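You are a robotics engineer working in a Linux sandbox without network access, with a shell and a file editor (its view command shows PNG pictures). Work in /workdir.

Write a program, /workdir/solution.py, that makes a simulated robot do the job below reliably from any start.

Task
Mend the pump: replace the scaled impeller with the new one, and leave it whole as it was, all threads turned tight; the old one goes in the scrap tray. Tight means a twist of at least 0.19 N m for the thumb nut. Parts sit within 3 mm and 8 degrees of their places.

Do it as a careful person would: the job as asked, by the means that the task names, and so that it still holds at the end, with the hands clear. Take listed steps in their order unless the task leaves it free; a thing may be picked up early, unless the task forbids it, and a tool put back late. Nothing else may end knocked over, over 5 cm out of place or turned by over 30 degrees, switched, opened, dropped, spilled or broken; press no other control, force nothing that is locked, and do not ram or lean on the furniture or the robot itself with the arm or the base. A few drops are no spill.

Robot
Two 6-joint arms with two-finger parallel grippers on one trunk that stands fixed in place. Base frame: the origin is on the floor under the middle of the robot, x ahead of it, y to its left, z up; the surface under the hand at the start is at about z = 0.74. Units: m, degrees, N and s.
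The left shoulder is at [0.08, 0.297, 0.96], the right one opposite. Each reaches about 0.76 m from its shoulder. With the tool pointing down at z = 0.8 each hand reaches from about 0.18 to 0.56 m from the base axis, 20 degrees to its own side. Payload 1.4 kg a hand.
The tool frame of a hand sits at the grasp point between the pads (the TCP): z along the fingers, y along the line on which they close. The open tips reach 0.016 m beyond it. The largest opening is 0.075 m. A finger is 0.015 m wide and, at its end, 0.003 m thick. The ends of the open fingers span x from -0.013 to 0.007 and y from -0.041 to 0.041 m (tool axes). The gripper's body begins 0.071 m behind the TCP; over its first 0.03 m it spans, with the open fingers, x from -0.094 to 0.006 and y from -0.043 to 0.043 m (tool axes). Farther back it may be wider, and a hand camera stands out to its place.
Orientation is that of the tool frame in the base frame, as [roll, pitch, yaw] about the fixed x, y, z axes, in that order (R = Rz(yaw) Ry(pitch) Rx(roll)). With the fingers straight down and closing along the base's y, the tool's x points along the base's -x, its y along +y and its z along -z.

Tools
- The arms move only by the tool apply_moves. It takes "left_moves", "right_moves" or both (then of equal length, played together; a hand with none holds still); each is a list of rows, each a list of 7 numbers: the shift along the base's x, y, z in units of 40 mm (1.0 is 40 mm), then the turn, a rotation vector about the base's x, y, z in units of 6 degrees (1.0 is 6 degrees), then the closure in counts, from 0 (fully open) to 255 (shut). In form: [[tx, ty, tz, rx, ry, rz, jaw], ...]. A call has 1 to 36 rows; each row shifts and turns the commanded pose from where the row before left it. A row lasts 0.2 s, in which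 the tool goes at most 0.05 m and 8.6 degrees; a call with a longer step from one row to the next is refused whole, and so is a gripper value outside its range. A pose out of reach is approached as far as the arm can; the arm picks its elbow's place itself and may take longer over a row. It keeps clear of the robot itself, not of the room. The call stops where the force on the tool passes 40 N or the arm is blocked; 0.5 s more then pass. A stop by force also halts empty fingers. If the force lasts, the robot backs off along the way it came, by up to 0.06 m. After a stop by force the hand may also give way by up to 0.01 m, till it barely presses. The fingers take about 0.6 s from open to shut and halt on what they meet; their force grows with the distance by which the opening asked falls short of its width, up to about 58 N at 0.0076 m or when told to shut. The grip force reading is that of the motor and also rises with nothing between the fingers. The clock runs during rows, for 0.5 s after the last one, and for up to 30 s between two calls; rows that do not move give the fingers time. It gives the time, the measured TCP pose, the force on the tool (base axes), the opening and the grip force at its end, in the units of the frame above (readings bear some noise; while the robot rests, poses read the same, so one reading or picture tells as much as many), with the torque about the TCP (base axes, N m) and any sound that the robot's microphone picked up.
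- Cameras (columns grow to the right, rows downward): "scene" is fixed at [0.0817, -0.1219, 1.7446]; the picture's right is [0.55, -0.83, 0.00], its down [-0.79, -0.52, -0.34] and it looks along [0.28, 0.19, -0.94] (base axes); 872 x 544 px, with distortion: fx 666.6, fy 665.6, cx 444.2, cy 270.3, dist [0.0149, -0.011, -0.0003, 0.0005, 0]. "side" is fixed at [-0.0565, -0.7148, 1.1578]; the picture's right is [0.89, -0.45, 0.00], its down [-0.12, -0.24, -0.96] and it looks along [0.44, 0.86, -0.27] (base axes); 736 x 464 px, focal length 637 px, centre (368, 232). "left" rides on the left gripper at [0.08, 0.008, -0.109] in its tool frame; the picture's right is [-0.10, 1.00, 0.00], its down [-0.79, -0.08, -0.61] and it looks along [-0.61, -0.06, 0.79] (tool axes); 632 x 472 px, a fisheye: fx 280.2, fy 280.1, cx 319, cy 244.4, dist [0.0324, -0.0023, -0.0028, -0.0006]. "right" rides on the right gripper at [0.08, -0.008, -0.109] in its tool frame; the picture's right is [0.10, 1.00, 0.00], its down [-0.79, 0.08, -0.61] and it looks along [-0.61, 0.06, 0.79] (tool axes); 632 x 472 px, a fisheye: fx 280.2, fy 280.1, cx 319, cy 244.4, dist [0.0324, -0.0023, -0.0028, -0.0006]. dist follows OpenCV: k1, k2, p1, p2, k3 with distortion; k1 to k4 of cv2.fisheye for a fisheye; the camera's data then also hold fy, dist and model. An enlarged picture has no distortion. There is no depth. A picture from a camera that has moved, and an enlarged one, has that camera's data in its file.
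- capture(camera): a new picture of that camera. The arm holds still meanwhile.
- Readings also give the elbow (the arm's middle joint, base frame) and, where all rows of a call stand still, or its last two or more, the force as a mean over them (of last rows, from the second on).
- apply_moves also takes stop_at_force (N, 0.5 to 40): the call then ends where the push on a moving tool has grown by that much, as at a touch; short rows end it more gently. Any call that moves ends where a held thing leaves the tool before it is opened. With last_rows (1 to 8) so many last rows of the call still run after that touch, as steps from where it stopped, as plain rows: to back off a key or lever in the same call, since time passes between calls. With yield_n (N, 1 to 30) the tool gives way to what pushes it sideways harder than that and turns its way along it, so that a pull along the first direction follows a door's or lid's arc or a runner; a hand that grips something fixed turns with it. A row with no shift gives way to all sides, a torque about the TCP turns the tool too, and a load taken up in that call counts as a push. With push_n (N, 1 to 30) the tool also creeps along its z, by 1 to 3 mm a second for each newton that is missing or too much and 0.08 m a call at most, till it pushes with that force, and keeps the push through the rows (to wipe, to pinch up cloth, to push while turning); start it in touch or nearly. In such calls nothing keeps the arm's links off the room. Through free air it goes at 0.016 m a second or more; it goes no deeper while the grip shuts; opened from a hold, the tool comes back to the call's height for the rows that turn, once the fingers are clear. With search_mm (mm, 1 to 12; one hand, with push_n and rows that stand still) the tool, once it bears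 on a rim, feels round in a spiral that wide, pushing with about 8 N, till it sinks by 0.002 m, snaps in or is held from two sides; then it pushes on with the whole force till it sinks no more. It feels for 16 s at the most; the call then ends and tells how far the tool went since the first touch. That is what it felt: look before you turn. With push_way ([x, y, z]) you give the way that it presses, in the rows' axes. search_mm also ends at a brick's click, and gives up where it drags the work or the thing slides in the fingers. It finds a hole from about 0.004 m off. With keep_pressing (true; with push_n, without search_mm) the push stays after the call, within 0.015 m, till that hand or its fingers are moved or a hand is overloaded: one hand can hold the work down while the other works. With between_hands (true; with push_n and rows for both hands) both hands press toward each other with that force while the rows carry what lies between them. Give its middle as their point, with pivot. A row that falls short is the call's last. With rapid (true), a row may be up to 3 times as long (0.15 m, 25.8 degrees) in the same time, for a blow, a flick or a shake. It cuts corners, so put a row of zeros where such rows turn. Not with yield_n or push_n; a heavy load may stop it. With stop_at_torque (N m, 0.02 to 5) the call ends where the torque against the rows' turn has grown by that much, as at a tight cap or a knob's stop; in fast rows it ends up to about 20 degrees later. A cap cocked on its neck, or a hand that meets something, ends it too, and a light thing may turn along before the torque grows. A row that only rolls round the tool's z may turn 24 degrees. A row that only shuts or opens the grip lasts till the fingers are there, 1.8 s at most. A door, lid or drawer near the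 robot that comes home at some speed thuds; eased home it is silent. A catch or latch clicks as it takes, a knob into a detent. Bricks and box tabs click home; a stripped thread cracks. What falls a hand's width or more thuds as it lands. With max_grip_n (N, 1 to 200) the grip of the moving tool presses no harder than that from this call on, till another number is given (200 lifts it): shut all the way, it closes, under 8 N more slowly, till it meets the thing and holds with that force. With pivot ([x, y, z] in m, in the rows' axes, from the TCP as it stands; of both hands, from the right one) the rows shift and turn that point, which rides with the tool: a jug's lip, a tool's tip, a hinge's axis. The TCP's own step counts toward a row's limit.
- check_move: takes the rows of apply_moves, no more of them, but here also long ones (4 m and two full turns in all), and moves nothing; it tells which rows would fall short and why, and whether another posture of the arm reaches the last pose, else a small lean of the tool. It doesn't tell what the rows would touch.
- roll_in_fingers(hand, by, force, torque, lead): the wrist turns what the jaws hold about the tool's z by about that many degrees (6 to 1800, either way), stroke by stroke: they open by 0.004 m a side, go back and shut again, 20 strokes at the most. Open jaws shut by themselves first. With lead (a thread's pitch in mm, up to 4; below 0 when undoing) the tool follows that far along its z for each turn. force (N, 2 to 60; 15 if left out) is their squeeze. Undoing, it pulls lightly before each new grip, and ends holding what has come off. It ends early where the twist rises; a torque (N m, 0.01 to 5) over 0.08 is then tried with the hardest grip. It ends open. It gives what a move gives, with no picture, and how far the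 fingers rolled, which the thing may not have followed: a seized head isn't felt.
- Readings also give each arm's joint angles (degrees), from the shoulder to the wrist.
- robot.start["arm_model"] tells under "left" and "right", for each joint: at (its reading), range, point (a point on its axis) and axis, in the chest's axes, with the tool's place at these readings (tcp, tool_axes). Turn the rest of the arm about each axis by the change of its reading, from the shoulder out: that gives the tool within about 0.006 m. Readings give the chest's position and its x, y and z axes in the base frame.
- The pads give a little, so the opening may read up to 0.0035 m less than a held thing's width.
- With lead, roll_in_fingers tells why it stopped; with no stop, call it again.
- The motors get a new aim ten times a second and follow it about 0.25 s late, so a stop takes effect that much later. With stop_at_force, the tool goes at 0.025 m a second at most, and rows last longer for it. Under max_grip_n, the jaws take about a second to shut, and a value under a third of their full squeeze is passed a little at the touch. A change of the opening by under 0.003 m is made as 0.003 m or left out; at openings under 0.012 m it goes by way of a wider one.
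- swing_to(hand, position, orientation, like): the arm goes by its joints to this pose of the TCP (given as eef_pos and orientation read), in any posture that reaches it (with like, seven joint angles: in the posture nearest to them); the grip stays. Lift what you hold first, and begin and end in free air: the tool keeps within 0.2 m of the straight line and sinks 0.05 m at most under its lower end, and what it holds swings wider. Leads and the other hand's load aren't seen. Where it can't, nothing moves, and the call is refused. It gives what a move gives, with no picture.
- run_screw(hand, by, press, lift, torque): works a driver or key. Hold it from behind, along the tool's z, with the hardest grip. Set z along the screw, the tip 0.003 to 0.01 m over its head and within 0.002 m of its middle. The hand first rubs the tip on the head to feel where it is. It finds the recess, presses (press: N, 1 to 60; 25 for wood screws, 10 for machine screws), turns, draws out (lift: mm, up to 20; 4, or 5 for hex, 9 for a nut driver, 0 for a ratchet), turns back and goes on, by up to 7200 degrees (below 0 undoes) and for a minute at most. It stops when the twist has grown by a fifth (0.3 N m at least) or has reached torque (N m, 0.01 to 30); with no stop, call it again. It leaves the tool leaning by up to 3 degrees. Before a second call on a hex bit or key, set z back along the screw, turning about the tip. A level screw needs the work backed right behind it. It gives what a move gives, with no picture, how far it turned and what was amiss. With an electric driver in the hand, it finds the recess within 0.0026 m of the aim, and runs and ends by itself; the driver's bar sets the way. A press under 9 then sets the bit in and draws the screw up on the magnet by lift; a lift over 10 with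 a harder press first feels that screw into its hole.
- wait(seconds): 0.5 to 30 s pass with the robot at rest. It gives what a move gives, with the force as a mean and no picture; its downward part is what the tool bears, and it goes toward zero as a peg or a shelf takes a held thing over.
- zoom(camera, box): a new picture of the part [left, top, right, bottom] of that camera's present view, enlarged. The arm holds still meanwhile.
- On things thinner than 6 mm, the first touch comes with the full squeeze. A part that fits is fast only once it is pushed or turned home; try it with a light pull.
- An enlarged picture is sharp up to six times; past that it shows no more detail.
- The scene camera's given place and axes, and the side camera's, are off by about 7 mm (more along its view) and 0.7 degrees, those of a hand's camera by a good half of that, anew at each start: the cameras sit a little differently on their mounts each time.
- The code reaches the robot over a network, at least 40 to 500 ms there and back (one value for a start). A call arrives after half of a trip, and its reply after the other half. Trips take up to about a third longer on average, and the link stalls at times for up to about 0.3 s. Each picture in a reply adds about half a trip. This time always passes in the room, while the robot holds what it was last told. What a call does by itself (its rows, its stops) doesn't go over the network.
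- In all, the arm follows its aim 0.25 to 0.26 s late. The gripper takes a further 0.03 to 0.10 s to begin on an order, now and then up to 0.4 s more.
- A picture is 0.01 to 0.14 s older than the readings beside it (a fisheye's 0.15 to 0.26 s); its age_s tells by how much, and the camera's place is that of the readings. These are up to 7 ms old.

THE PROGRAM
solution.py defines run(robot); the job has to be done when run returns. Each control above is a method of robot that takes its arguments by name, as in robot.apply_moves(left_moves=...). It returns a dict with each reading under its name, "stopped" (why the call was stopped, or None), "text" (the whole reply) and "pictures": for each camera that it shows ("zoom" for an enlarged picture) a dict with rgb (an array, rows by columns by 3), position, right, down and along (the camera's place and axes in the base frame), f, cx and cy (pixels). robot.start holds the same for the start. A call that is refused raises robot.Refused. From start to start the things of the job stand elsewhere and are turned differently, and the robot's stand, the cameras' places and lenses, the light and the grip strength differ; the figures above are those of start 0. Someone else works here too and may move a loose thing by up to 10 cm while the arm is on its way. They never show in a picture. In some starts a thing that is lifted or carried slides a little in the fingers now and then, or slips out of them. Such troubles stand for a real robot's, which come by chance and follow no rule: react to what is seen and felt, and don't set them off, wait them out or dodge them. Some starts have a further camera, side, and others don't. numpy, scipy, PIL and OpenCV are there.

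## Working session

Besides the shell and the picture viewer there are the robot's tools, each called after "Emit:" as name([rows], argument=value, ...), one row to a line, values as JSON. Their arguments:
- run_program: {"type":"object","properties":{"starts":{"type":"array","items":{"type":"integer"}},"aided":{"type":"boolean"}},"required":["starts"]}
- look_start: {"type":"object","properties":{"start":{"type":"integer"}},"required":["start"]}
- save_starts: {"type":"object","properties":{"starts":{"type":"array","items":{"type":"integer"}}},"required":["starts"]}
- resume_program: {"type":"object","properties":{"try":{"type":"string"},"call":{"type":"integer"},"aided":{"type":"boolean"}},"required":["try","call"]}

Start 0 reads:
t: 0.0
left_eef_pos: [0.2991, 0.2592, 1.0251]
left_orientation: [-179.3, 0.3, 180.0]
left_force: [0.2, 0.1, 0.4]
left_wrist_torque: [0.0, 0.01, -0.03]
left_width: 0.0749
left_grasp_force: 0.0
left_joint angles: [7.8, 3.4, 0.0, 90.8, 85.4, 89.3, 7.8]
left_elbow: [0.095, 0.2951, 1.224]
right_eef_pos: [0.3982, -0.301, 0.8844]
right_orientation: [179.5, 0.4, -179.9]
right_force: [-0.1, -0.7, -0.6]
right_wrist_torque: [-0.01, -0.04, 0.04]
right_width: 0.0749
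right_grasp_force: 0.2
right_joint angles: [-0.3, 26.7, 0.0, 93.4, 59.5, 89.5, -0.4]
right_elbow: [0.1991, -0.3009, 1.196]
chest position: [-0.0, -0.0, 0.96]
chest axes: [[1.0, 0.0, 0.0], [0.0, 1.0, 0.0], [0.0, 0.0, 1.0]]
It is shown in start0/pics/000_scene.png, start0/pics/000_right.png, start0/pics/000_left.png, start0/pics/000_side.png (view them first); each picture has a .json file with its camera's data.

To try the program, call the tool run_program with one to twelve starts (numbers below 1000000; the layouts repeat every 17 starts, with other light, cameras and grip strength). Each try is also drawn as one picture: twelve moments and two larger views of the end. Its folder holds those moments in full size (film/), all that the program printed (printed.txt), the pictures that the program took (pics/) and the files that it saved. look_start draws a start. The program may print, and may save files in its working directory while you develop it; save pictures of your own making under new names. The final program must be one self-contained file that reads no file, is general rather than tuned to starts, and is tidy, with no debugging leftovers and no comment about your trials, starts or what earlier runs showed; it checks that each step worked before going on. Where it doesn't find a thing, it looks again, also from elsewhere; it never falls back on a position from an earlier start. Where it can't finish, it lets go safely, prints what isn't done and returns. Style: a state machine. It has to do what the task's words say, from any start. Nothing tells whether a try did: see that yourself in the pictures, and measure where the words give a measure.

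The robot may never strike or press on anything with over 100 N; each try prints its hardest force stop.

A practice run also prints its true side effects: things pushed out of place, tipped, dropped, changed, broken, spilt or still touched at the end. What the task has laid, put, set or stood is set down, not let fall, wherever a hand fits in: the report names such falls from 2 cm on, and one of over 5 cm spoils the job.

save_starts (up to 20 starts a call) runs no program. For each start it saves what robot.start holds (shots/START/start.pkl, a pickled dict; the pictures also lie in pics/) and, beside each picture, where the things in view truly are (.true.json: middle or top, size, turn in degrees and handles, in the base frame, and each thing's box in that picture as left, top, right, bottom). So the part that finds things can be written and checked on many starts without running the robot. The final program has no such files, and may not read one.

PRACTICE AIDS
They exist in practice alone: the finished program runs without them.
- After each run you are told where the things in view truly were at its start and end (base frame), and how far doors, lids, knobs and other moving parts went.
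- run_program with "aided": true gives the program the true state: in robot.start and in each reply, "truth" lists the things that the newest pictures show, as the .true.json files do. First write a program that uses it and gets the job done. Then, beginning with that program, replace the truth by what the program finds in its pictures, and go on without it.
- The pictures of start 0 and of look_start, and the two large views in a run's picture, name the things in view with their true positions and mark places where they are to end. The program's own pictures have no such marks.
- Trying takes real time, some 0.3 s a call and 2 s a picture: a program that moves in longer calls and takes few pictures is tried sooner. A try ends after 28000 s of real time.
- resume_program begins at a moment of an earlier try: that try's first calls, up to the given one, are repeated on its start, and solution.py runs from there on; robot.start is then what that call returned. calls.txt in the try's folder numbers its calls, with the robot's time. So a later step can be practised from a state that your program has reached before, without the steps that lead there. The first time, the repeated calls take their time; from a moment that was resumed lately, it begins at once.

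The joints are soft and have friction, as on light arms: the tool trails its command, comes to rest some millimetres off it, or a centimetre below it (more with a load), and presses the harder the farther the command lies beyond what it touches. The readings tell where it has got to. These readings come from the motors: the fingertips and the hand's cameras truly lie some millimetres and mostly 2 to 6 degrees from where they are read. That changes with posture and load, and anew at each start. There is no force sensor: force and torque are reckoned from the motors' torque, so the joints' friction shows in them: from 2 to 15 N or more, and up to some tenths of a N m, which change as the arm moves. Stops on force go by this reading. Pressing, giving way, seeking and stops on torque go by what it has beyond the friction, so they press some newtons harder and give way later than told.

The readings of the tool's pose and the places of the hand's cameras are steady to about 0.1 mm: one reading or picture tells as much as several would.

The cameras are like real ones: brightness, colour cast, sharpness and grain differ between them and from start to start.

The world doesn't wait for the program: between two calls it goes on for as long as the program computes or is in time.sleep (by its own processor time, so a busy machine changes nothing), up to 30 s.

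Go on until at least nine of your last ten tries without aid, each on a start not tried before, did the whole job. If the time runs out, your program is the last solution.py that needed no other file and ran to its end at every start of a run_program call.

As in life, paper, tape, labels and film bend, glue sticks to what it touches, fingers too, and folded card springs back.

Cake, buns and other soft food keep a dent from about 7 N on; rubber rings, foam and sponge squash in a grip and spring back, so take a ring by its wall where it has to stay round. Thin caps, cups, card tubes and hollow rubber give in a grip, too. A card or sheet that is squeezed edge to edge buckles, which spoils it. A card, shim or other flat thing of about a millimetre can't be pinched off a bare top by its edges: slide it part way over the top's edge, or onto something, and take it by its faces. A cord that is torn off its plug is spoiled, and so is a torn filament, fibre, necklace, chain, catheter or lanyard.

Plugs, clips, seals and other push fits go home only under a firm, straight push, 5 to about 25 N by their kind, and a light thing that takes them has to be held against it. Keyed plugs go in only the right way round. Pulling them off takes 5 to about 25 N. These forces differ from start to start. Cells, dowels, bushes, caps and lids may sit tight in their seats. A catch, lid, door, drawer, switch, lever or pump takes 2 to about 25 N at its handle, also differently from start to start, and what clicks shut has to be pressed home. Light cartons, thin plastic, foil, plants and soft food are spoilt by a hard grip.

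```bash
cd /workdir; ls -laR . | head -50; cat start0/pics/*.json; nproc; free -g; python3 -V; pip list 2>/dev/null
```

```text
.:
total 16
drwxr-xr-x  4 agent agent 4096 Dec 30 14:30 .
drwxr-xr-x 22 root  root  4096 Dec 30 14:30 ..
drwxr-xr-x  2 agent agent 4096 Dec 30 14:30 pics
drwxr-xr-x  3 agent agent 4096 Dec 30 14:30 start0

./pics:
total 8
drwxr-xr-x 2 agent agent 4096 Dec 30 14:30 .
drwxr-xr-x 4 agent agent 4096 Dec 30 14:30 ..

./start0:
total 12
drwxr-xr-x 3 agent agent 4096 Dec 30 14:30 .
drwxr-xr-x 4 agent agent 4096 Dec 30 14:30 ..
drwxr-xr-x 2 agent agent 4096 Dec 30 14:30 pics

./start0/pics:
total 2152
drwxr-xr-x 2 agent agent   4096 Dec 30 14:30 .
drwxr-xr-x 3 agent agent   4096 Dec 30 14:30 ..
-rw-r--r-- 1 agent agent    276 Jan  1  1970 000_left.json
-rw-r--r-- 1 agent agent 426240 Jan  1  1970 000_left.png
-rw-r--r-- 1 agent agent    277 Jan  1  1970 000_right.json
-rw-r--r-- 1 agent agent 487583 Jan  1  1970 000_right.png
-rw-r--r-- 1 agent agent    276 Jan  1  1970 000_scene.json
-rw-r--r-- 1 agent agent 757798 Jan  1  1970 000_scene.png
-rw-r--r-- 1 agent agent    200 Jan  1  1970 000_side.json
-rw-r--r-- 1 agent agent 492508 Jan  1  1970 000_side.png
{"position": [0.2183, 0.2684, 1.1335], "right": [0.0986, 0.995, -0.0127], "down": [0.7829, -0.0697, 0.6182], "along": [0.6142, -0.0709, -0.786], "f": 280.2, "cx": 319.0, "cy": 244.4, "fy": 280.1, "dist": [0.0324, -0.0023, -0.0028, -0.0006], "model": "fisheye", "age_s": 0.217}{"position": [0.3178, -0.3089, 0.9937], "right": [-0.0982, 0.9952, 0.0072], "down": [0.7825, 0.0726, 0.6184], "along": [0.6148, 0.0663, -0.7858], "f": 280.2, "cx": 319.0, "cy": 244.4, "fy": 280.1, "dist": [0.0324, -0.0023, -0.0028, -0.0006], "model": "fisheye", "age_s": 0.176}{"position": [0.0817, -0.1219, 1.7446], "right": [0.5508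, -0.8347, 0.0], "down": [-0.7861, -0.5187, -0.3363], "along": [0.2807, 0.1852, -0.9418], "f": 666.6, "cx": 444.2, "cy": 270.3, "fy": 665.6, "dist": [0.0149, -0.011, -0.0003, 0.0005, 0], "model": "radial", "age_s": 0.03}{"position": [-0.0565, -0.7148, 1.1578], "right": [0.8905, -0.4549, 0.0], "down": [-0.1209, -0.2366, -0.9641], "along": [0.4386, 0.8585, -0.2657], "f": 637.4, "cx": 368.0, "cy": 232.0, "age_s": 0.047}2
               total        used        free      shared  buff/cache   available
Mem:               3           0           3           0           0           3
Swap:              0           0           0
Python 3.13.15
```

View /workdir/start0/pics/000_scene.png

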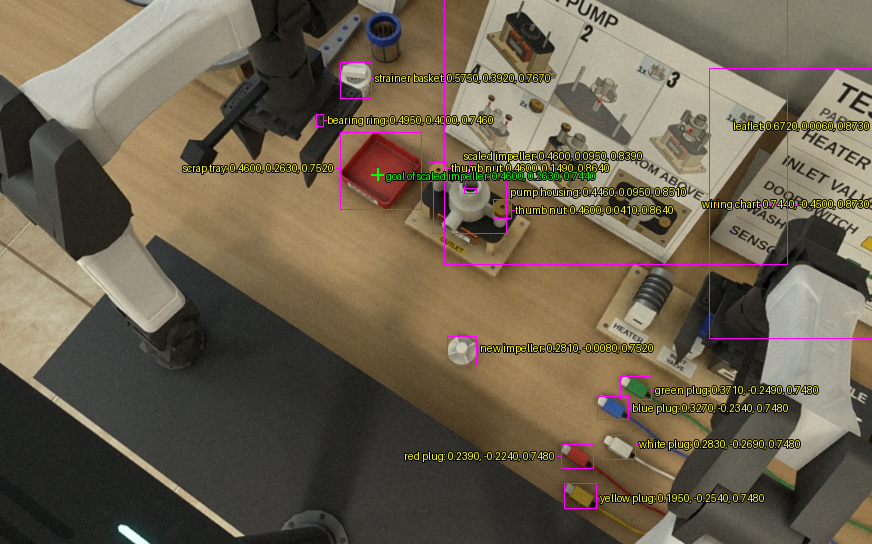

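View /workdir/start0/pics/000_right.png

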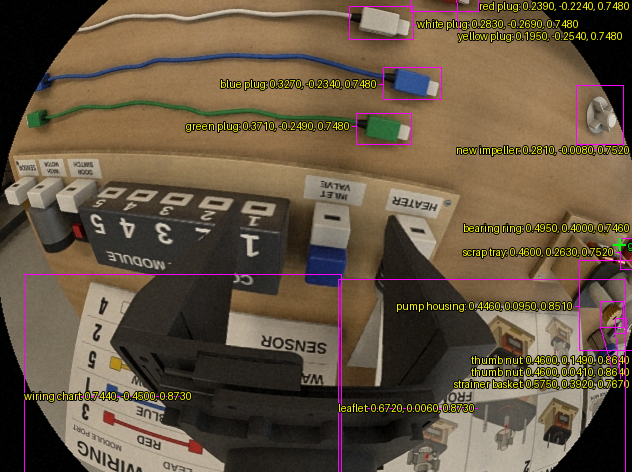

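View /workdir/start0/pics/000_left.png

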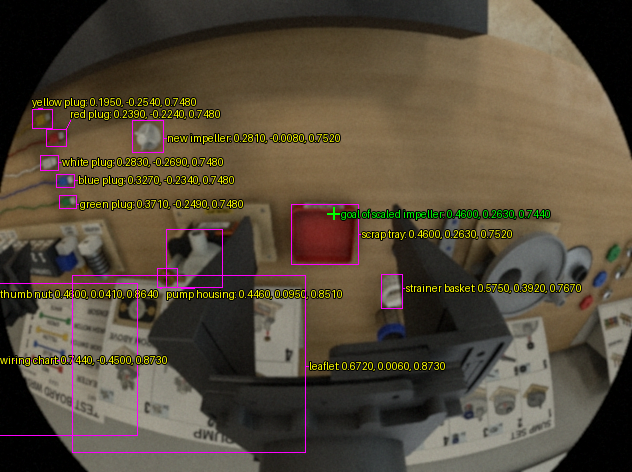

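View /workdir/start0/pics/000_side.png

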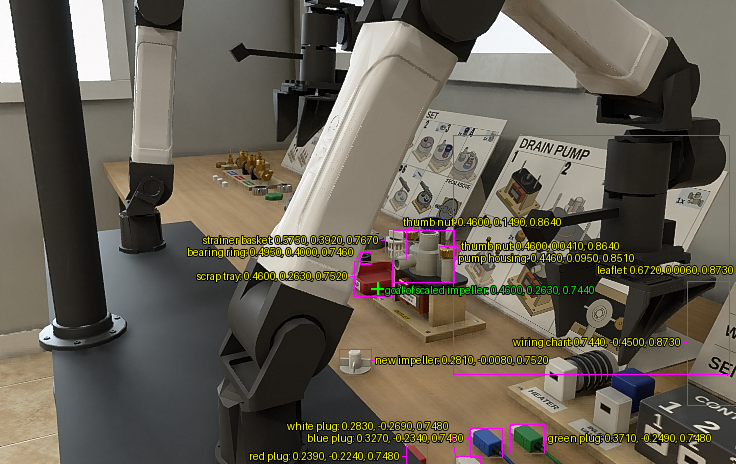

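Emit:
save_starts(starts=[0,1,2,3,4,5,6,7,8,9,10,11,12,13,14,15,16])

```text
shots/0: start.pkl, pics/000_scene.true.json, pics/000_right.true.json, pics/000_left.true.json, pics/000_side.true.json
shots/1: start.pkl, pics/000_scene.true.json, pics/000_right.true.json, pics/000_left.true.json, pics/000_side.true.json
shots/2: start.pkl, pics/000_scene.true.json, pics/000_right.true.json, pics/000_left.true.json, pics/000_side.true.json
shots/3: start.pkl, pics/000_scene.true.json, pics/000_right.true.json, pics/000_left.true.json, pics/000_side.true.json
shots/4: start.pkl, pics/000_scene.true.json, pics/000_right.true.json, pics/000_left.true.json, pics/000_side.true.json
shots/5: start.pkl, pics/000_scene.true.json, pics/000_right.true.json, pics/000_left.true.json, pics/000_side.true.json
shots/6: start.pkl, pics/000_scene.true.json, pics/000_right.true.json, pics/000_left.true.json, pics/000_side.true.json
shots/7: start.pkl, pics/000_scene.true.json, pics/000_right.true.json, pics/000_left.true.json, pics/000_side.true.json
shots/8: start.pkl, pics/000_scene.true.json, pics/000_right.true.json, pics/000_left.true.json, pics/000_side.true.json
shots/9: start.pkl, pics/000_scene.true.json, pics/000_right.true.json, pics/000_left.true.json, pics/000_side.true.json
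shots/10: start.pkl, pics/000_scene.true.json, pics/000_right.true.json, pics/000_left.true.json, pics/000_side.true.json
shots/11: start.pkl, pics/000_scene.true.json, pics/000_right.true.json, pics/000_left.true.json, pics/000_side.true.json
shots/12: start.pkl, pics/000_scene.true.json, pics/000_right.true.json, pics/000_left.true.json, pics/000_side.true.json
shots/13: start.pkl, pics/000_scene.true.json, pics/000_right.true.json, pics/000_left.true.json, pics/000_side.true.json
shots/14: start.pkl, pics/000_scene.true.json, pics/000_right.true.json, pics/000_left.true.json, pics/000_side.true.json
shots/15: start.pkl, pics/000_scene.true.json, pics/000_right.true.json, pics/000_left.true.json, pics/000_side.true.json
shots/16: start.pkl, pics/000_scene.true.json, pics/000_right.true.json, pics/000_left.true.json, pics/000_side.true.json
```

```bash
cd /workdir; ls -R shots/0; cat shots/0/pics/000_scene.true.json; python3 -c "
import pickle
d=pickle.load(open('shots/0/start.pkl','rb'))
for k,v in d.items():
    if k=='pictures':
        for c,p in v.items(): print(c,{kk:(vv if kk!='rgb' else vv.shape) for kk,vv in p.items()})
    else: print(k,repr(v))
"; python3 -c "
import numpy,scipy,cv2,PIL;print(numpy.__version__,scipy.__version__,cv2.__version__,PIL.__version__)
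import importlib
for m in ['matplotlib','torch','sklearn','skimage','mujoco','numba']:
    try: importlib.import_module(m); print(m,'ok')
    except Exception as e: print(m,'no')
"; which gcc g++ cc
```

```text
shots/0:
pics
start.pkl

shots/0/pics:
000_left.json
000_left.png
000_left.true.json
000_right.json
000_right.png
000_right.true.json
000_scene.json
000_scene.png
000_scene.true.json
000_side.json
000_side.png
000_side.true.json
{"time_s": 0.0, "things": [{"name": "new impeller", "centre": [0.281, -0.008, 0.752], "size": [0.043, 0.043, 0.024], "yaw": 148.0, "tilt": 0, "foot_top_z": [0.74, 0.764], "box": [447, 336, 476, 365]}, {"name": "pump housing", "centre": [0.446, 0.095, 0.851], "size": [0.126, 0.086, 0.062], "yaw": -90.0, "tilt": 0, "foot_top_z": [0.82, 0.882], "box": [433, 175, 506, 233]}, {"name": "thumb nut", "centre": [0.46, 0.149, 0.864], "size": [0.026, 0.026, 0.016], "yaw": -90.0, "tilt": 0, "foot_top_z": [0.856, 0.871], "box": [429, 162, 447, 181]}, {"name": "thumb nut", "centre": [0.46, 0.041, 0.864], "size": [0.026, 0.026, 0.016], "yaw": -90.0, "tilt": 0, "foot_top_z": [0.856, 0.871], "box": [493, 199, 511, 218]}, {"name": "scaled impeller", "centre": [0.46, 0.095, 0.839], "size": [0.043, 0.043, 0.024], "yaw": -90.0, "tilt": 0, "foot_top_z": [0.827, 0.851], "box": [464, 188, 476, 193]}, {"name": "pump scrap", "top": [0.46, 0.263, 0.744], "size": [0.094, 0.094], "yaw": -92.0}, {"name": "green plug", "centre": [0.371, -0.249, 0.748], "size": [0.018, 0.016, 0.038], "yaw": 0.0, "tilt": 90, "foot_top_z": [0.74, 0.756], "box": [620, 376, 651, 399]}, {"name": "blue plug", "centre": [0.327, -0.234, 0.748], "size": [0.018, 0.016, 0.038], "yaw": 0.0, "tilt": 90, "foot_top_z": [0.74, 0.756], "box": [597, 396, 628, 419]}, {"name": "white plug", "centre": [0.283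, -0.269, 0.748], "size": [0.018, 0.016, 0.038], "yaw": 0.0, "tilt": 90, "foot_top_z": [0.74, 0.756], "box": [603, 435, 635, 459]}, {"name": "red plug", "centre": [0.239, -0.224, 0.748], "size": [0.018, 0.016, 0.038], "yaw": 0.0, "tilt": 90, "foot_top_z": [0.74, 0.756], "box": [561, 444, 593, 468]}, {"name": "yellow plug", "centre": [0.195, -0.254, 0.748], "size": [0.018, 0.016, 0.038], "yaw": 0.0, "tilt": 90, "foot_top_z": [0.74, 0.756], "box": [564, 483, 596, 508]}, {"name": "scrap tray", "centre": [0.46, 0.263, 0.752], "size": [0.1, 0.1, 0.025], "yaw": -92.0, "tilt": 0, "foot_top_z": [0.74, 0.765], "box": [340, 132, 421, 209]}, {"name": "bearing ring", "centre": [0.495, 0.4, 0.746], "size": [0.038, 0.038, 0.012], "yaw": 90.0, "tilt": 0, "foot_top_z": [0.74, 0.752], "box": [316, 114, 323, 126]}, {"name": "wiring chart", "centre": [0.744, -0.45, 0.873], "size": [0.42, 0.193, 0.265], "yaw": -90.0, "tilt": 0, "foot_top_z": [0.74, 1.005], "box": [709, 68, 892, 338]}, {"name": "strainer basket", "centre": [0.575, 0.392, 0.767], "size": [0.052, 0.052, 0.055], "yaw": -65.0, "tilt": 0, "foot_top_z": [0.74, 0.795], "box": [340, 62, 371, 98]}, {"name": "leaflet", "centre": [0.672, 0.006, 0.873], "size": [0.42, 0.193, 0.265], "yaw": -92.0, "tilt": 0, "foot_top_z": [0.74, 1.005], "box": [444, -9, 787, 264]}]}stopped None
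text 't: 0.0\nleft_eef_pos: [0.2991, 0.2592, 1.0251]\nleft_orientation: [-179.3, 0.3, 180.0]\nleft_force: [0.2, 0.1, 0.4]\nleft_wrist_torque: [0.0, 0.01, -0.03]\nleft_width: 0.0749\nleft_grasp_force: 0.0\nleft_joint angles: [7.8, 3.4, 0.0, 90.8, 85.4, 89.3, 7.8]\nleft_elbow: [0.095, 0.2951, 1.224]\nright_eef_pos: [0.3982, -0.301, 0.8844]\nright_orientation: [179.5, 0.4, -179.9]\nright_force: [-0.1, -0.7, -0.6]\nright_wrist_torque: [-0.01, -0.04, 0.04]\nright_width: 0.0749\nright_grasp_force: 0.2\nright_joint angles: [-0.3, 26.7, 0.0, 93.4, 59.5, 89.5, -0.4]\nright_elbow: [0.1991, -0.3009, 1.196]\nchest position: [-0.0, -0.0, 0.96]\nchest axes: [[1.0, 0.0, 0.0], [0.0, 1.0, 0.0], [0.0, 0.0, 1.0]]'
t 0.0
left_eef_pos [0.2991, 0.2592, 1.0251]
left_orientation [-179.3, 0.3, 180.0]
left_force [0.2, 0.1, 0.4]
left_wrist_torque [0.0, 0.01, -0.03]
left_width 0.0749
left_grasp_force 0.0
left_joint angles [7.8, 3.4, 0.0, 90.8, 85.4, 89.3, 7.8]
left_elbow [0.095, 0.2951, 1.224]
right_eef_pos [0.3982, -0.301, 0.8844]
right_orientation [179.5, 0.4, -179.9]
right_force [-0.1, -0.7, -0.6]
right_wrist_torque [-0.01, -0.04, 0.04]
right_width 0.0749
right_grasp_force 0.2
right_joint angles [-0.3, 26.7, 0.0, 93.4, 59.5, 89.5, -0.4]
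right_elbow [0.1991, -0.3009, 1.196]
chest position [-0.0, -0.0, 0.96]
chest axes [[1.0, 0.0, 0.0], [0.0, 1.0, 0.0], [0.0, 0.0, 1.0]]
scene {'position': array([ 0.0817, -0.1219,  1.7446]), 'right': array([ 0.5508, -0.8347,  0.    ]), 'down': array([-0.7861, -0.5187, -0.3363]), 'along': array([ 0.2807,  0.1852, -0.9418]), 'f': 666.6, 'cx': 444.2, 'cy': 270.3, 'fy': 665.6, 'dist': array([ 0.0149, -0.011 , -0.0003,  0.0005,  0.    ]), 'model': 'radial', 'age_s': 0.03, 'rgb': (544, 872, 3)}
right {'position': array([ 0.3178, -0.3089,  0.9937]), 'right': array([-0.0982,  0.9952,  0.0072]), 'down': array([0.7825, 0.0726, 0.6184]), 'along': array([ 0.6148,  0.0663, -0.7858]), 'f': 280.2, 'cx': 319.0, 'cy': 244.4, 'fy': 280.1, 'dist': array([ 0.0324, -0.0023, -0.0028, -0.0006]), 'model': 'fisheye', 'age_s': 0.176, 'rgb': (472, 632, 3)}
left {'position': array([0.2183, 0.2684, 1.1335]), 'right': array([ 0.0986,  0.995 , -0.0127]), 'down': array([ 0.7829, -0.0697,  0.6182]), 'along': array([ 0.6142, -0.0709, -0.786 ]), 'f': 280.2, 'cx': 319.0, 'cy': 244.4, 'fy': 280.1, 'dist': array([ 0.0324, -0.0023, -0.0028, -0.0006]), 'model': 'fisheye', 'age_s': 0.217, 'rgb': (472, 632, 3)}
side {'position': array([-0.0565, -0.7148,  1.1578]), 'right': array([ 0.8905, -0.4549,  0.    ]), 'down': array([-0.1209, -0.2366, -0.9641]), 'along': array([ 0.4386,  0.8585, -0.2657]), 'f': 637.4, 'cx': 368.0, 'cy': 232.0, 'age_s': 0.047, 'rgb': (464, 736, 3)}
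arm_model {'left': {'at': [7.82, 3.36, 0.01, 90.83, 85.38, 89.34, 7.79], 'range': [[-148.0, 173.0], [-88.0, 118.0], [0.0, 0.0], [2.0, 175.0], [-88.0, 88.0], [2.0, 178.0], [-118.0, 118.0]], 'point': [[0.06, 0.3, -0.0409], [0.0798, 0.2973, 0.0], [0.0798, 0.2973, 0.0], [0.0951, 0.2952, 0.2635], [0.3415, 0.2613, 0.3055], [0.3812, 0.2559, 0.2318], [0.3423, 0.2608, 0.1962]], 'axis': [[0.0, 0.0, -1.0], [0.136, 0.9907, 0.0], [0.0, 0.0, 0.0], [0.136, 0.9907, 0.0], [0.136, 0.9907, 0.0], [0.9907, -0.136, 0.0077], [-0.0061, 0.0125, 0.9999]], 'slides': [False, False, False, False, False, False, False], 'tcp': [0.2991, 0.2592, 0.065], 'tool_axes': [[-1.0, 0.0005, -0.0061], [0.0006, 0.9999, -0.0125], [0.0061, -0.0125, -0.9999]]}, 'right': {'at': [-0.35, 26.71, 0.0, 93.4, 59.53, 89.49, -0.43], 'range': [[-148.0, 173.0], [-88.0, 118.0], [0.0, 0.0], [2.0, 175.0], [-88.0, 88.0], [2.0, 178.0], [-118.0, 118.0]], 'point': [[0.06, -0.3, -0.0409], [0.08, -0.3001, 0.0], [0.08, -0.3001, 0.0], [0.1986, -0.3008, 0.2358], [0.4407, -0.3023, 0.1648], [0.4807, -0.3025, 0.0911], [0.4414, -0.302, 0.0555]], 'axis': [[0.0, 0.0, 1.0], [0.0061, 1.0, 0.0], [0.0, 0.0, 0.0], [0.0061, 1.0, 0.0], [0.0061, 1.0, 0.0], [-1.0, 0.0061, -0.0063], [0.0063, 0.0088, -0.9999]], 'slides': [False, False, False, False, False, False, False], 'tcp': [0.3982, -0.3009, -0.0757], 'tool_axes': [[-1.0, -0.0014, -0.0064], [-0.0015, 1.0, 0.0088], [0.0063, 0.0088, -0.9999]]}}
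2.3.5 1.16.1 4.12.0 12.3.0
matplotlib no
torch no
sklearn no
skimage no
mujoco ok
numba nowhich: no gcc in (/usr/local/sbin:/usr/local/bin:/usr/sbin:/usr/bin:/sbin:/bin)
which: no g++ in (/usr/local/sbin:/usr/local/bin:/usr/sbin:/usr/bin:/sbin:/bin)
which: no cc in (/usr/local/sbin:/usr/local/bin:/usr/sbin:/usr/bin:/sbin:/bin)
```

```bash
cd /workdir; python3 -c "
import json,pickle,glob
for s in range(17):
    d=pickle.load(open(f'shots/{s}/start.pkl','rb'))
    T={}
    for f in glob.glob(f'shots/{s}/pics/*.true.json'):
        for t in json.load(open(f))['things']:
            T[(t['name'],tuple(t.get('centre',t.get('top'))))]=t
    print(s, list(d['pictures']), d['left_eef_pos'], d['right_eef_pos'], d['pictures']['scene']['position'], d['chest position'])
    for k,t in sorted(T.items()):
        if any(w in k[0] for w in ['impeller','pump h','thumb','scrap tray','leaflet']): print('    ',k,t['yaw'],t['size'],t.get('foot_top_z'))
"
python3 -c "
import cv2,numpy as np
ims=[cv2.imread(f'/workdir/shots/{s}/pics/000_scene.png') for s in range(17)]
print([i.shape for i in ims])
ims=[cv2.resize(i,(654,408)) for i in ims]+[np.zeros((408,654,3),np.uint8)]
for k in range(2):
    cv2.imwrite(f'/workdir/pics/sheet{k}.png',np.vstack([np.hstack(ims[k*9+r*3:k*9+r*3+3]) for r in range(3)]))
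"
```

```text
0 ['scene', 'right', 'left', 'side'] [0.2991, 0.2592, 1.0251] [0.3982, -0.301, 0.8844] [ 0.0817 -0.1219  1.7446] [-0.0, -0.0, 0.96]
     ('leaflet', (0.672, 0.006, 0.873)) -92.0 [0.42, 0.193, 0.265] [0.74, 1.005]
     ('new impeller', (0.281, -0.008, 0.752)) 148.0 [0.043, 0.043, 0.024] [0.74, 0.764]
     ('pump housing', (0.446, 0.095, 0.851)) -90.0 [0.126, 0.086, 0.062] [0.82, 0.882]
     ('scaled impeller', (0.46, 0.095, 0.839)) -90.0 [0.043, 0.043, 0.024] [0.827, 0.851]
     ('scrap tray', (0.46, 0.263, 0.752)) -92.0 [0.1, 0.1, 0.025] [0.74, 0.765]
     ('thumb nut', (0.46, 0.041, 0.864)) -90.0 [0.026, 0.026, 0.016] [0.856, 0.871]
     ('thumb nut', (0.46, 0.149, 0.864)) -90.0 [0.026, 0.026, 0.016] [0.856, 0.871]
1 ['scene', 'right', 'left', 'side'] [0.3059, 0.3004, 1.0248] [0.2718, -0.1935, 1.0261] [0.4369 0.0738 1.8162] [-0.0, -0.0001, 0.9601]
     ('new impeller', (0.522, -0.301, 0.752)) -95.0 [0.043, 0.043, 0.024] [0.74, 0.764]
     ('pump housing', (0.446, -0.105, 0.851)) -90.0 [0.126, 0.086, 0.062] [0.82, 0.882]
     ('scaled impeller', (0.46, -0.105, 0.839)) -90.0 [0.043, 0.043, 0.024] [0.827, 0.851]
     ('scrap tray', (0.491, 0.042, 0.752)) -110.0 [0.1, 0.1, 0.025] [0.74, 0.765]
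     ('thumb nut', (0.46, -0.159, 0.864)) -90.0 [0.026, 0.026, 0.016] [0.856, 0.871]
     ('thumb nut', (0.46, -0.051, 0.864)) -90.0 [0.026, 0.026, 0.016] [0.856, 0.871]
2 ['scene', 'right', 'left', 'side'] [0.294, 0.158, 1.0268] [0.3003, -0.1528, 1.0304] [0.4031 0.0791 1.7727] [0.0001, 0.0002, 0.9599]
     ('new impeller', (0.325, -0.17, 0.752)) 114.0 [0.043, 0.043, 0.024] [0.74, 0.764]
     ('pump housing', (0.446, -0.005, 0.851)) -90.0 [0.126, 0.086, 0.062] [0.82, 0.882]
     ('scaled impeller', (0.46, -0.005, 0.839)) -90.0 [0.043, 0.043, 0.024] [0.827, 0.851]
     ('scrap tray', (0.46, 0.163, 0.752)) -92.0 [0.1, 0.1, 0.025] [0.74, 0.765]
     ('thumb nut', (0.46, -0.059, 0.864)) -90.0 [0.026, 0.026, 0.016] [0.856, 0.871]
     ('thumb nut', (0.46, 0.049, 0.864)) -90.0 [0.026, 0.026, 0.016] [0.856, 0.871]
3 ['scene', 'right', 'left', 'side'] [0.2556, 0.0998, 1.0266] [0.299, -0.1514, 1.0264] [0.3898 0.1367 1.7264] [-0.0, -0.0001, 0.96]
     ('new impeller', (0.36, -0.129, 0.752)) -86.0 [0.043, 0.043, 0.024] [0.74, 0.764]
     ('pump housing', (0.446, -0.055, 0.851)) -90.0 [0.126, 0.086, 0.062] [0.82, 0.882]
     ('scaled impeller', (0.46, -0.055, 0.839)) -90.0 [0.043, 0.043, 0.024] [0.827, 0.851]
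     ('scrap tray', (0.46, 0.113, 0.752)) -92.0 [0.1, 0.1, 0.025] [0.74, 0.765]
     ('thumb nut', (0.46, -0.109, 0.864)) -90.0 [0.026, 0.026, 0.016] [0.856, 0.871]
     ('thumb nut', (0.46, -0.001, 0.864)) -90.0 [0.026, 0.026, 0.016] [0.856, 0.871]
4 ['scene', 'right', 'left', 'side'] [0.2455, 0.1173, 1.0265] [0.2614, -0.462, 1.023] [ 0.197  -0.1375  1.7684] [0.0001, -0.0, 0.96]
     ('new impeller', (0.431, -0.151, 0.752)) -160.0 [0.043, 0.043, 0.024] [0.74, 0.764]
     ('pump housing', (0.446, -0.005, 0.851)) -90.0 [0.126, 0.086, 0.062] [0.82, 0.882]
     ('scaled impeller', (0.46, -0.005, 0.839)) -90.0 [0.043, 0.043, 0.024] [0.827, 0.851]
     ('scrap tray', (0.46, 0.163, 0.752)) -92.0 [0.1, 0.1, 0.025] [0.74, 0.765]
     ('thumb nut', (0.46, -0.059, 0.864)) -90.0 [0.026, 0.026, 0.016] [0.856, 0.871]
     ('thumb nut', (0.46, 0.049, 0.864)) -90.0 [0.026, 0.026, 0.016] [0.856, 0.871]
5 ['scene', 'right', 'left', 'side'] [0.2999, 0.1447, 1.0271] [0.2969, -0.1504, 1.0264] [ 0.5957 -0.1518  1.6803] [0.0001, 0.0, 0.9599]
     ('new impeller', (0.525, -0.189, 0.752)) 132.0 [0.043, 0.043, 0.024] [0.74, 0.764]
     ('pump housing', (0.446, -0.005, 0.851)) -90.0 [0.126, 0.086, 0.062] [0.82, 0.882]
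     ('scaled impeller', (0.46, -0.005, 0.839)) -90.0 [0.043, 0.043, 0.024] [0.827, 0.851]
     ('scrap tray', (0.46, 0.163, 0.752)) -92.0 [0.1, 0.1, 0.025] [0.74, 0.765]
     ('thumb nut', (0.46, -0.059, 0.864)) -90.0 [0.026, 0.026, 0.016] [0.856, 0.871]
     ('thumb nut', (0.46, 0.049, 0.864)) -90.0 [0.026, 0.026, 0.016] [0.856, 0.871]
6 ['scene', 'right', 'left', 'side'] [0.2493, 0.1068, 1.0273] [0.2624, -0.4623, 1.023] [ 0.2334 -0.3503  1.7389] [-0.0001, -0.0, 0.9602]
     ('new impeller', (0.509, -0.142, 0.752)) 35.0 [0.043, 0.043, 0.024] [0.74, 0.764]
     ('pump housing', (0.446, -0.005, 0.851)) -90.0 [0.126, 0.086, 0.062] [0.82, 0.882]
     ('scaled impeller', (0.46, -0.005, 0.839)) -90.0 [0.043, 0.043, 0.024] [0.827, 0.851]
     ('scrap tray', (0.46, 0.163, 0.752)) -92.0 [0.1, 0.1, 0.025] [0.74, 0.765]
     ('thumb nut', (0.46, -0.059, 0.864)) -90.0 [0.026, 0.026, 0.016] [0.856, 0.871]
     ('thumb nut', (0.46, 0.049, 0.864)) -90.0 [0.026, 0.026, 0.016] [0.856, 0.871]
7 ['scene', 'right', 'left', 'side'] [0.2599, 0.0807, 1.0273] [0.2971, -0.1514, 1.0267] [0.597  0.021  1.6817] [-0.0003, 0.0, 0.96]
     ('leaflet', (0.698, -0.112, 0.873)) -100.0 [0.42, 0.193, 0.265] [0.74, 1.005]
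     ('new impeller', (0.396, -0.261, 0.752)) -33.0 [0.043, 0.043, 0.024] [0.74, 0.764]
     ('pump housing', (0.446, -0.055, 0.851)) -90.0 [0.126, 0.086, 0.062] [0.82, 0.882]
     ('scaled impeller', (0.46, -0.055, 0.839)) -90.0 [0.043, 0.043, 0.024] [0.827, 0.851]
     ('scrap tray', (0.491, 0.087, 0.752)) 98.0 [0.1, 0.1, 0.025] [0.74, 0.765]
     ('thumb nut', (0.46, -0.109, 0.864)) -90.0 [0.026, 0.026, 0.016] [0.856, 0.871]
     ('thumb nut', (0.46, -0.001, 0.864)) -90.0 [0.026, 0.026, 0.016] [0.856, 0.871]
8 ['scene', 'right', 'left', 'side'] [0.3162, 0.2393, 1.0268] [0.3983, -0.3039, 0.8839] [ 0.0807 -0.1797  1.6966] [-0.0001, -0.0001, 0.9598]
     ('leaflet', (0.663, -0.016, 0.873)) -87.0 [0.42, 0.193, 0.265] [0.74, 1.005]
     ('new impeller', (0.36, 0.019, 0.752)) 79.0 [0.043, 0.043, 0.024] [0.74, 0.764]
     ('pump housing', (0.446, 0.045, 0.851)) -90.0 [0.126, 0.086, 0.062] [0.82, 0.882]
     ('scaled impeller', (0.46, 0.045, 0.839)) -90.0 [0.043, 0.043, 0.024] [0.827, 0.851]
     ('scrap tray', (0.46, 0.213, 0.752)) -92.0 [0.1, 0.1, 0.025] [0.74, 0.765]
     ('thumb nut', (0.46, -0.009, 0.864)) -90.0 [0.026, 0.026, 0.016] [0.856, 0.871]
     ('thumb nut', (0.46, 0.099, 0.864)) -90.0 [0.026, 0.026, 0.016] [0.856, 0.871]
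9 ['scene', 'right', 'left', 'side'] [0.2549, 0.0949, 1.027] [0.2871, -0.1646, 1.0264] [0.5502 0.0679 1.7263] [-0.0001, -0.0, 0.9599]
     ('new impeller', (0.357, -0.19, 0.752)) 68.0 [0.043, 0.043, 0.024] [0.74, 0.764]
     ('pump housing', (0.446, -0.005, 0.851)) -90.0 [0.126, 0.086, 0.062] [0.82, 0.882]
     ('scaled impeller', (0.46, -0.005, 0.839)) -90.0 [0.043, 0.043, 0.024] [0.827, 0.851]
     ('scrap tray', (0.46, 0.163, 0.752)) -92.0 [0.1, 0.1, 0.025] [0.74, 0.765]
     ('thumb nut', (0.46, -0.059, 0.864)) -90.0 [0.026, 0.026, 0.016] [0.856, 0.871]
     ('thumb nut', (0.46, 0.049, 0.864)) -90.0 [0.026, 0.026, 0.016] [0.856, 0.871]
10 ['scene', 'right', 'left', 'side'] [0.306, 0.2992, 1.0258] [0.2722, -0.1942, 1.0266] [-0.0027  0.2433  2.0255] [-0.0001, -0.0, 0.9599]
     ('new impeller', (0.429, -0.224, 0.752)) 31.0 [0.043, 0.043, 0.024] [0.74, 0.764]
     ('pump housing', (0.446, -0.055, 0.851)) -90.0 [0.126, 0.086, 0.062] [0.82, 0.882]
     ('scaled impeller', (0.46, -0.055, 0.839)) -90.0 [0.043, 0.043, 0.024] [0.827, 0.851]
     ('scrap tray', (0.46, 0.113, 0.752)) -92.0 [0.1, 0.1, 0.025] [0.74, 0.765]
     ('thumb nut', (0.46, -0.109, 0.864)) -90.0 [0.026, 0.026, 0.016] [0.856, 0.871]
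     ('thumb nut', (0.46, -0.001, 0.864)) -90.0 [0.026, 0.026, 0.016] [0.856, 0.871]
11 ['scene', 'right', 'left', 'side'] [0.2548, 0.1026, 1.0264] [0.2868, -0.1713, 1.0266] [ 0.2115 -0.005   1.7421] [0.0002, -0.0002, 0.96]
     ('new impeller', (0.345, -0.017, 0.752)) 42.0 [0.043, 0.043, 0.024] [0.74, 0.764]
     ('pump housing', (0.446, -0.055, 0.851)) -90.0 [0.126, 0.086, 0.062] [0.82, 0.882]
     ('scaled impeller', (0.46, -0.055, 0.839)) -90.0 [0.043, 0.043, 0.024] [0.827, 0.851]
     ('scrap tray', (0.46, 0.113, 0.752)) -92.0 [0.1, 0.1, 0.025] [0.74, 0.765]
     ('thumb nut', (0.46, -0.109, 0.864)) -90.0 [0.026, 0.026, 0.016] [0.856, 0.871]
     ('thumb nut', (0.46, -0.001, 0.864)) -90.0 [0.026, 0.026, 0.016] [0.856, 0.871]
12 ['scene', 'right', 'left', 'side'] [0.2564, 0.0985, 1.0265] [0.2733, -0.1921, 1.0264] [ 0.1044 -0.1726  1.7034] [-0.0, -0.0002, 0.9599]
     ('new impeller', (0.316, -0.183, 0.752)) -125.0 [0.043, 0.043, 0.024] [0.74, 0.764]
     ('pump housing', (0.446, -0.055, 0.851)) -90.0 [0.126, 0.086, 0.062] [0.82, 0.882]
     ('scaled impeller', (0.46, -0.055, 0.839)) -90.0 [0.043, 0.043, 0.024] [0.827, 0.851]
     ('scrap tray', (0.484, 0.091, 0.752)) 101.0 [0.1, 0.1, 0.025] [0.74, 0.765]
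     ('thumb nut', (0.46, -0.109, 0.864)) -90.0 [0.026, 0.026, 0.016] [0.856, 0.871]
     ('thumb nut', (0.46, -0.001, 0.864)) -90.0 [0.026, 0.026, 0.016] [0.856, 0.871]
13 ['scene', 'right', 'left', 'side'] [0.2612, 0.0835, 1.0269] [0.318, -0.2338, 1.0264] [ 0.6261 -0.0577  1.6838] [0.0002, 0.0001, 0.9599]
     ('leaflet', (0.657, -0.073, 0.873)) -83.0 [0.42, 0.193, 0.265] [0.74, 1.005]
     ('new impeller', (0.324, -0.267, 0.752)) 24.0 [0.043, 0.043, 0.024] [0.74, 0.764]
     ('pump housing', (0.446, -0.055, 0.851)) -90.0 [0.126, 0.086, 0.062] [0.82, 0.882]
     ('scaled impeller', (0.46, -0.055, 0.839)) -90.0 [0.043, 0.043, 0.024] [0.827, 0.851]
     ('scrap tray', (0.46, 0.113, 0.752)) -92.0 [0.1, 0.1, 0.025] [0.74, 0.765]
     ('thumb nut', (0.46, -0.109, 0.864)) -90.0 [0.026, 0.026, 0.016] [0.856, 0.871]
     ('thumb nut', (0.46, -0.001, 0.864)) -90.0 [0.026, 0.026, 0.016] [0.856, 0.871]
14 ['scene', 'right', 'left', 'side'] [0.3306, 0.2641, 1.0269] [0.3971, -0.2996, 0.8839] [ 0.2176 -0.0675  1.7401] [-0.0003, -0.0001, 0.96]
     ('new impeller', (0.557, -0.056, 0.752)) -64.0 [0.043, 0.043, 0.024] [0.74, 0.764]
     ('pump housing', (0.446, 0.095, 0.851)) -90.0 [0.126, 0.086, 0.062] [0.82, 0.882]
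     ('scaled impeller', (0.46, 0.095, 0.839)) -90.0 [0.043, 0.043, 0.024] [0.827, 0.851]
     ('scrap tray', (0.46, 0.263, 0.752)) -92.0 [0.1, 0.1, 0.025] [0.74, 0.765]
     ('thumb nut', (0.46, 0.041, 0.864)) -90.0 [0.026, 0.026, 0.016] [0.856, 0.871]
     ('thumb nut', (0.46, 0.149, 0.864)) -90.0 [0.026, 0.026, 0.016] [0.856, 0.871]
15 ['scene', 'right', 'left', 'side'] [0.26, 0.0849, 1.0272] [0.2548, -0.101, 1.0259] [0.457  0.1606 1.6949] [0.0, -0.0001, 0.9601]
     ('new impeller', (0.381, -0.122, 0.752)) -13.0 [0.043, 0.043, 0.024] [0.74, 0.764]
     ('pump housing', (0.446, -0.005, 0.851)) -90.0 [0.126, 0.086, 0.062] [0.82, 0.882]
     ('scaled impeller', (0.46, -0.005, 0.839)) -90.0 [0.043, 0.043, 0.024] [0.827, 0.851]
     ('scrap tray', (0.46, 0.163, 0.752)) -92.0 [0.1, 0.1, 0.025] [0.74, 0.765]
     ('thumb nut', (0.46, -0.059, 0.864)) -90.0 [0.026, 0.026, 0.016] [0.856, 0.871]
     ('thumb nut', (0.46, 0.049, 0.864)) -90.0 [0.026, 0.026, 0.016] [0.856, 0.871]
16 ['scene', 'right', 'left', 'side'] [0.3059, 0.145, 1.0267] [0.2551, -0.1015, 1.0258] [ 0.5604 -0.1361  1.7026] [0.0001, 0.0001, 0.9601]
     ('new impeller', (0.381, -0.156, 0.752)) -139.0 [0.043, 0.043, 0.024] [0.74, 0.764]
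     ('pump housing', (0.446, -0.005, 0.851)) -90.0 [0.126, 0.086, 0.062] [0.82, 0.882]
     ('scaled impeller', (0.46, -0.005, 0.839)) -90.0 [0.043, 0.043, 0.024] [0.827, 0.851]
     ('scrap tray', (0.46, 0.163, 0.752)) -92.0 [0.1, 0.1, 0.025] [0.74, 0.765]
     ('thumb nut', (0.46, -0.059, 0.864)) -90.0 [0.026, 0.026, 0.016] [0.856, 0.871]
     ('thumb nut', (0.46, 0.049, 0.864)) -90.0 [0.026, 0.026, 0.016] [0.856, 0.871]
[(544, 872, 3), (544, 872, 3), (544, 872, 3), (544, 872, 3), (544, 872, 3), (544, 872, 3), (544, 872, 3), (544, 872, 3), (544, 872, 3), (544, 872, 3), (544, 872, 3), (544, 872, 3), (544, 872, 3), (544, 872, 3), (544, 872, 3), (544, 872, 3), (544, 872, 3)]
```

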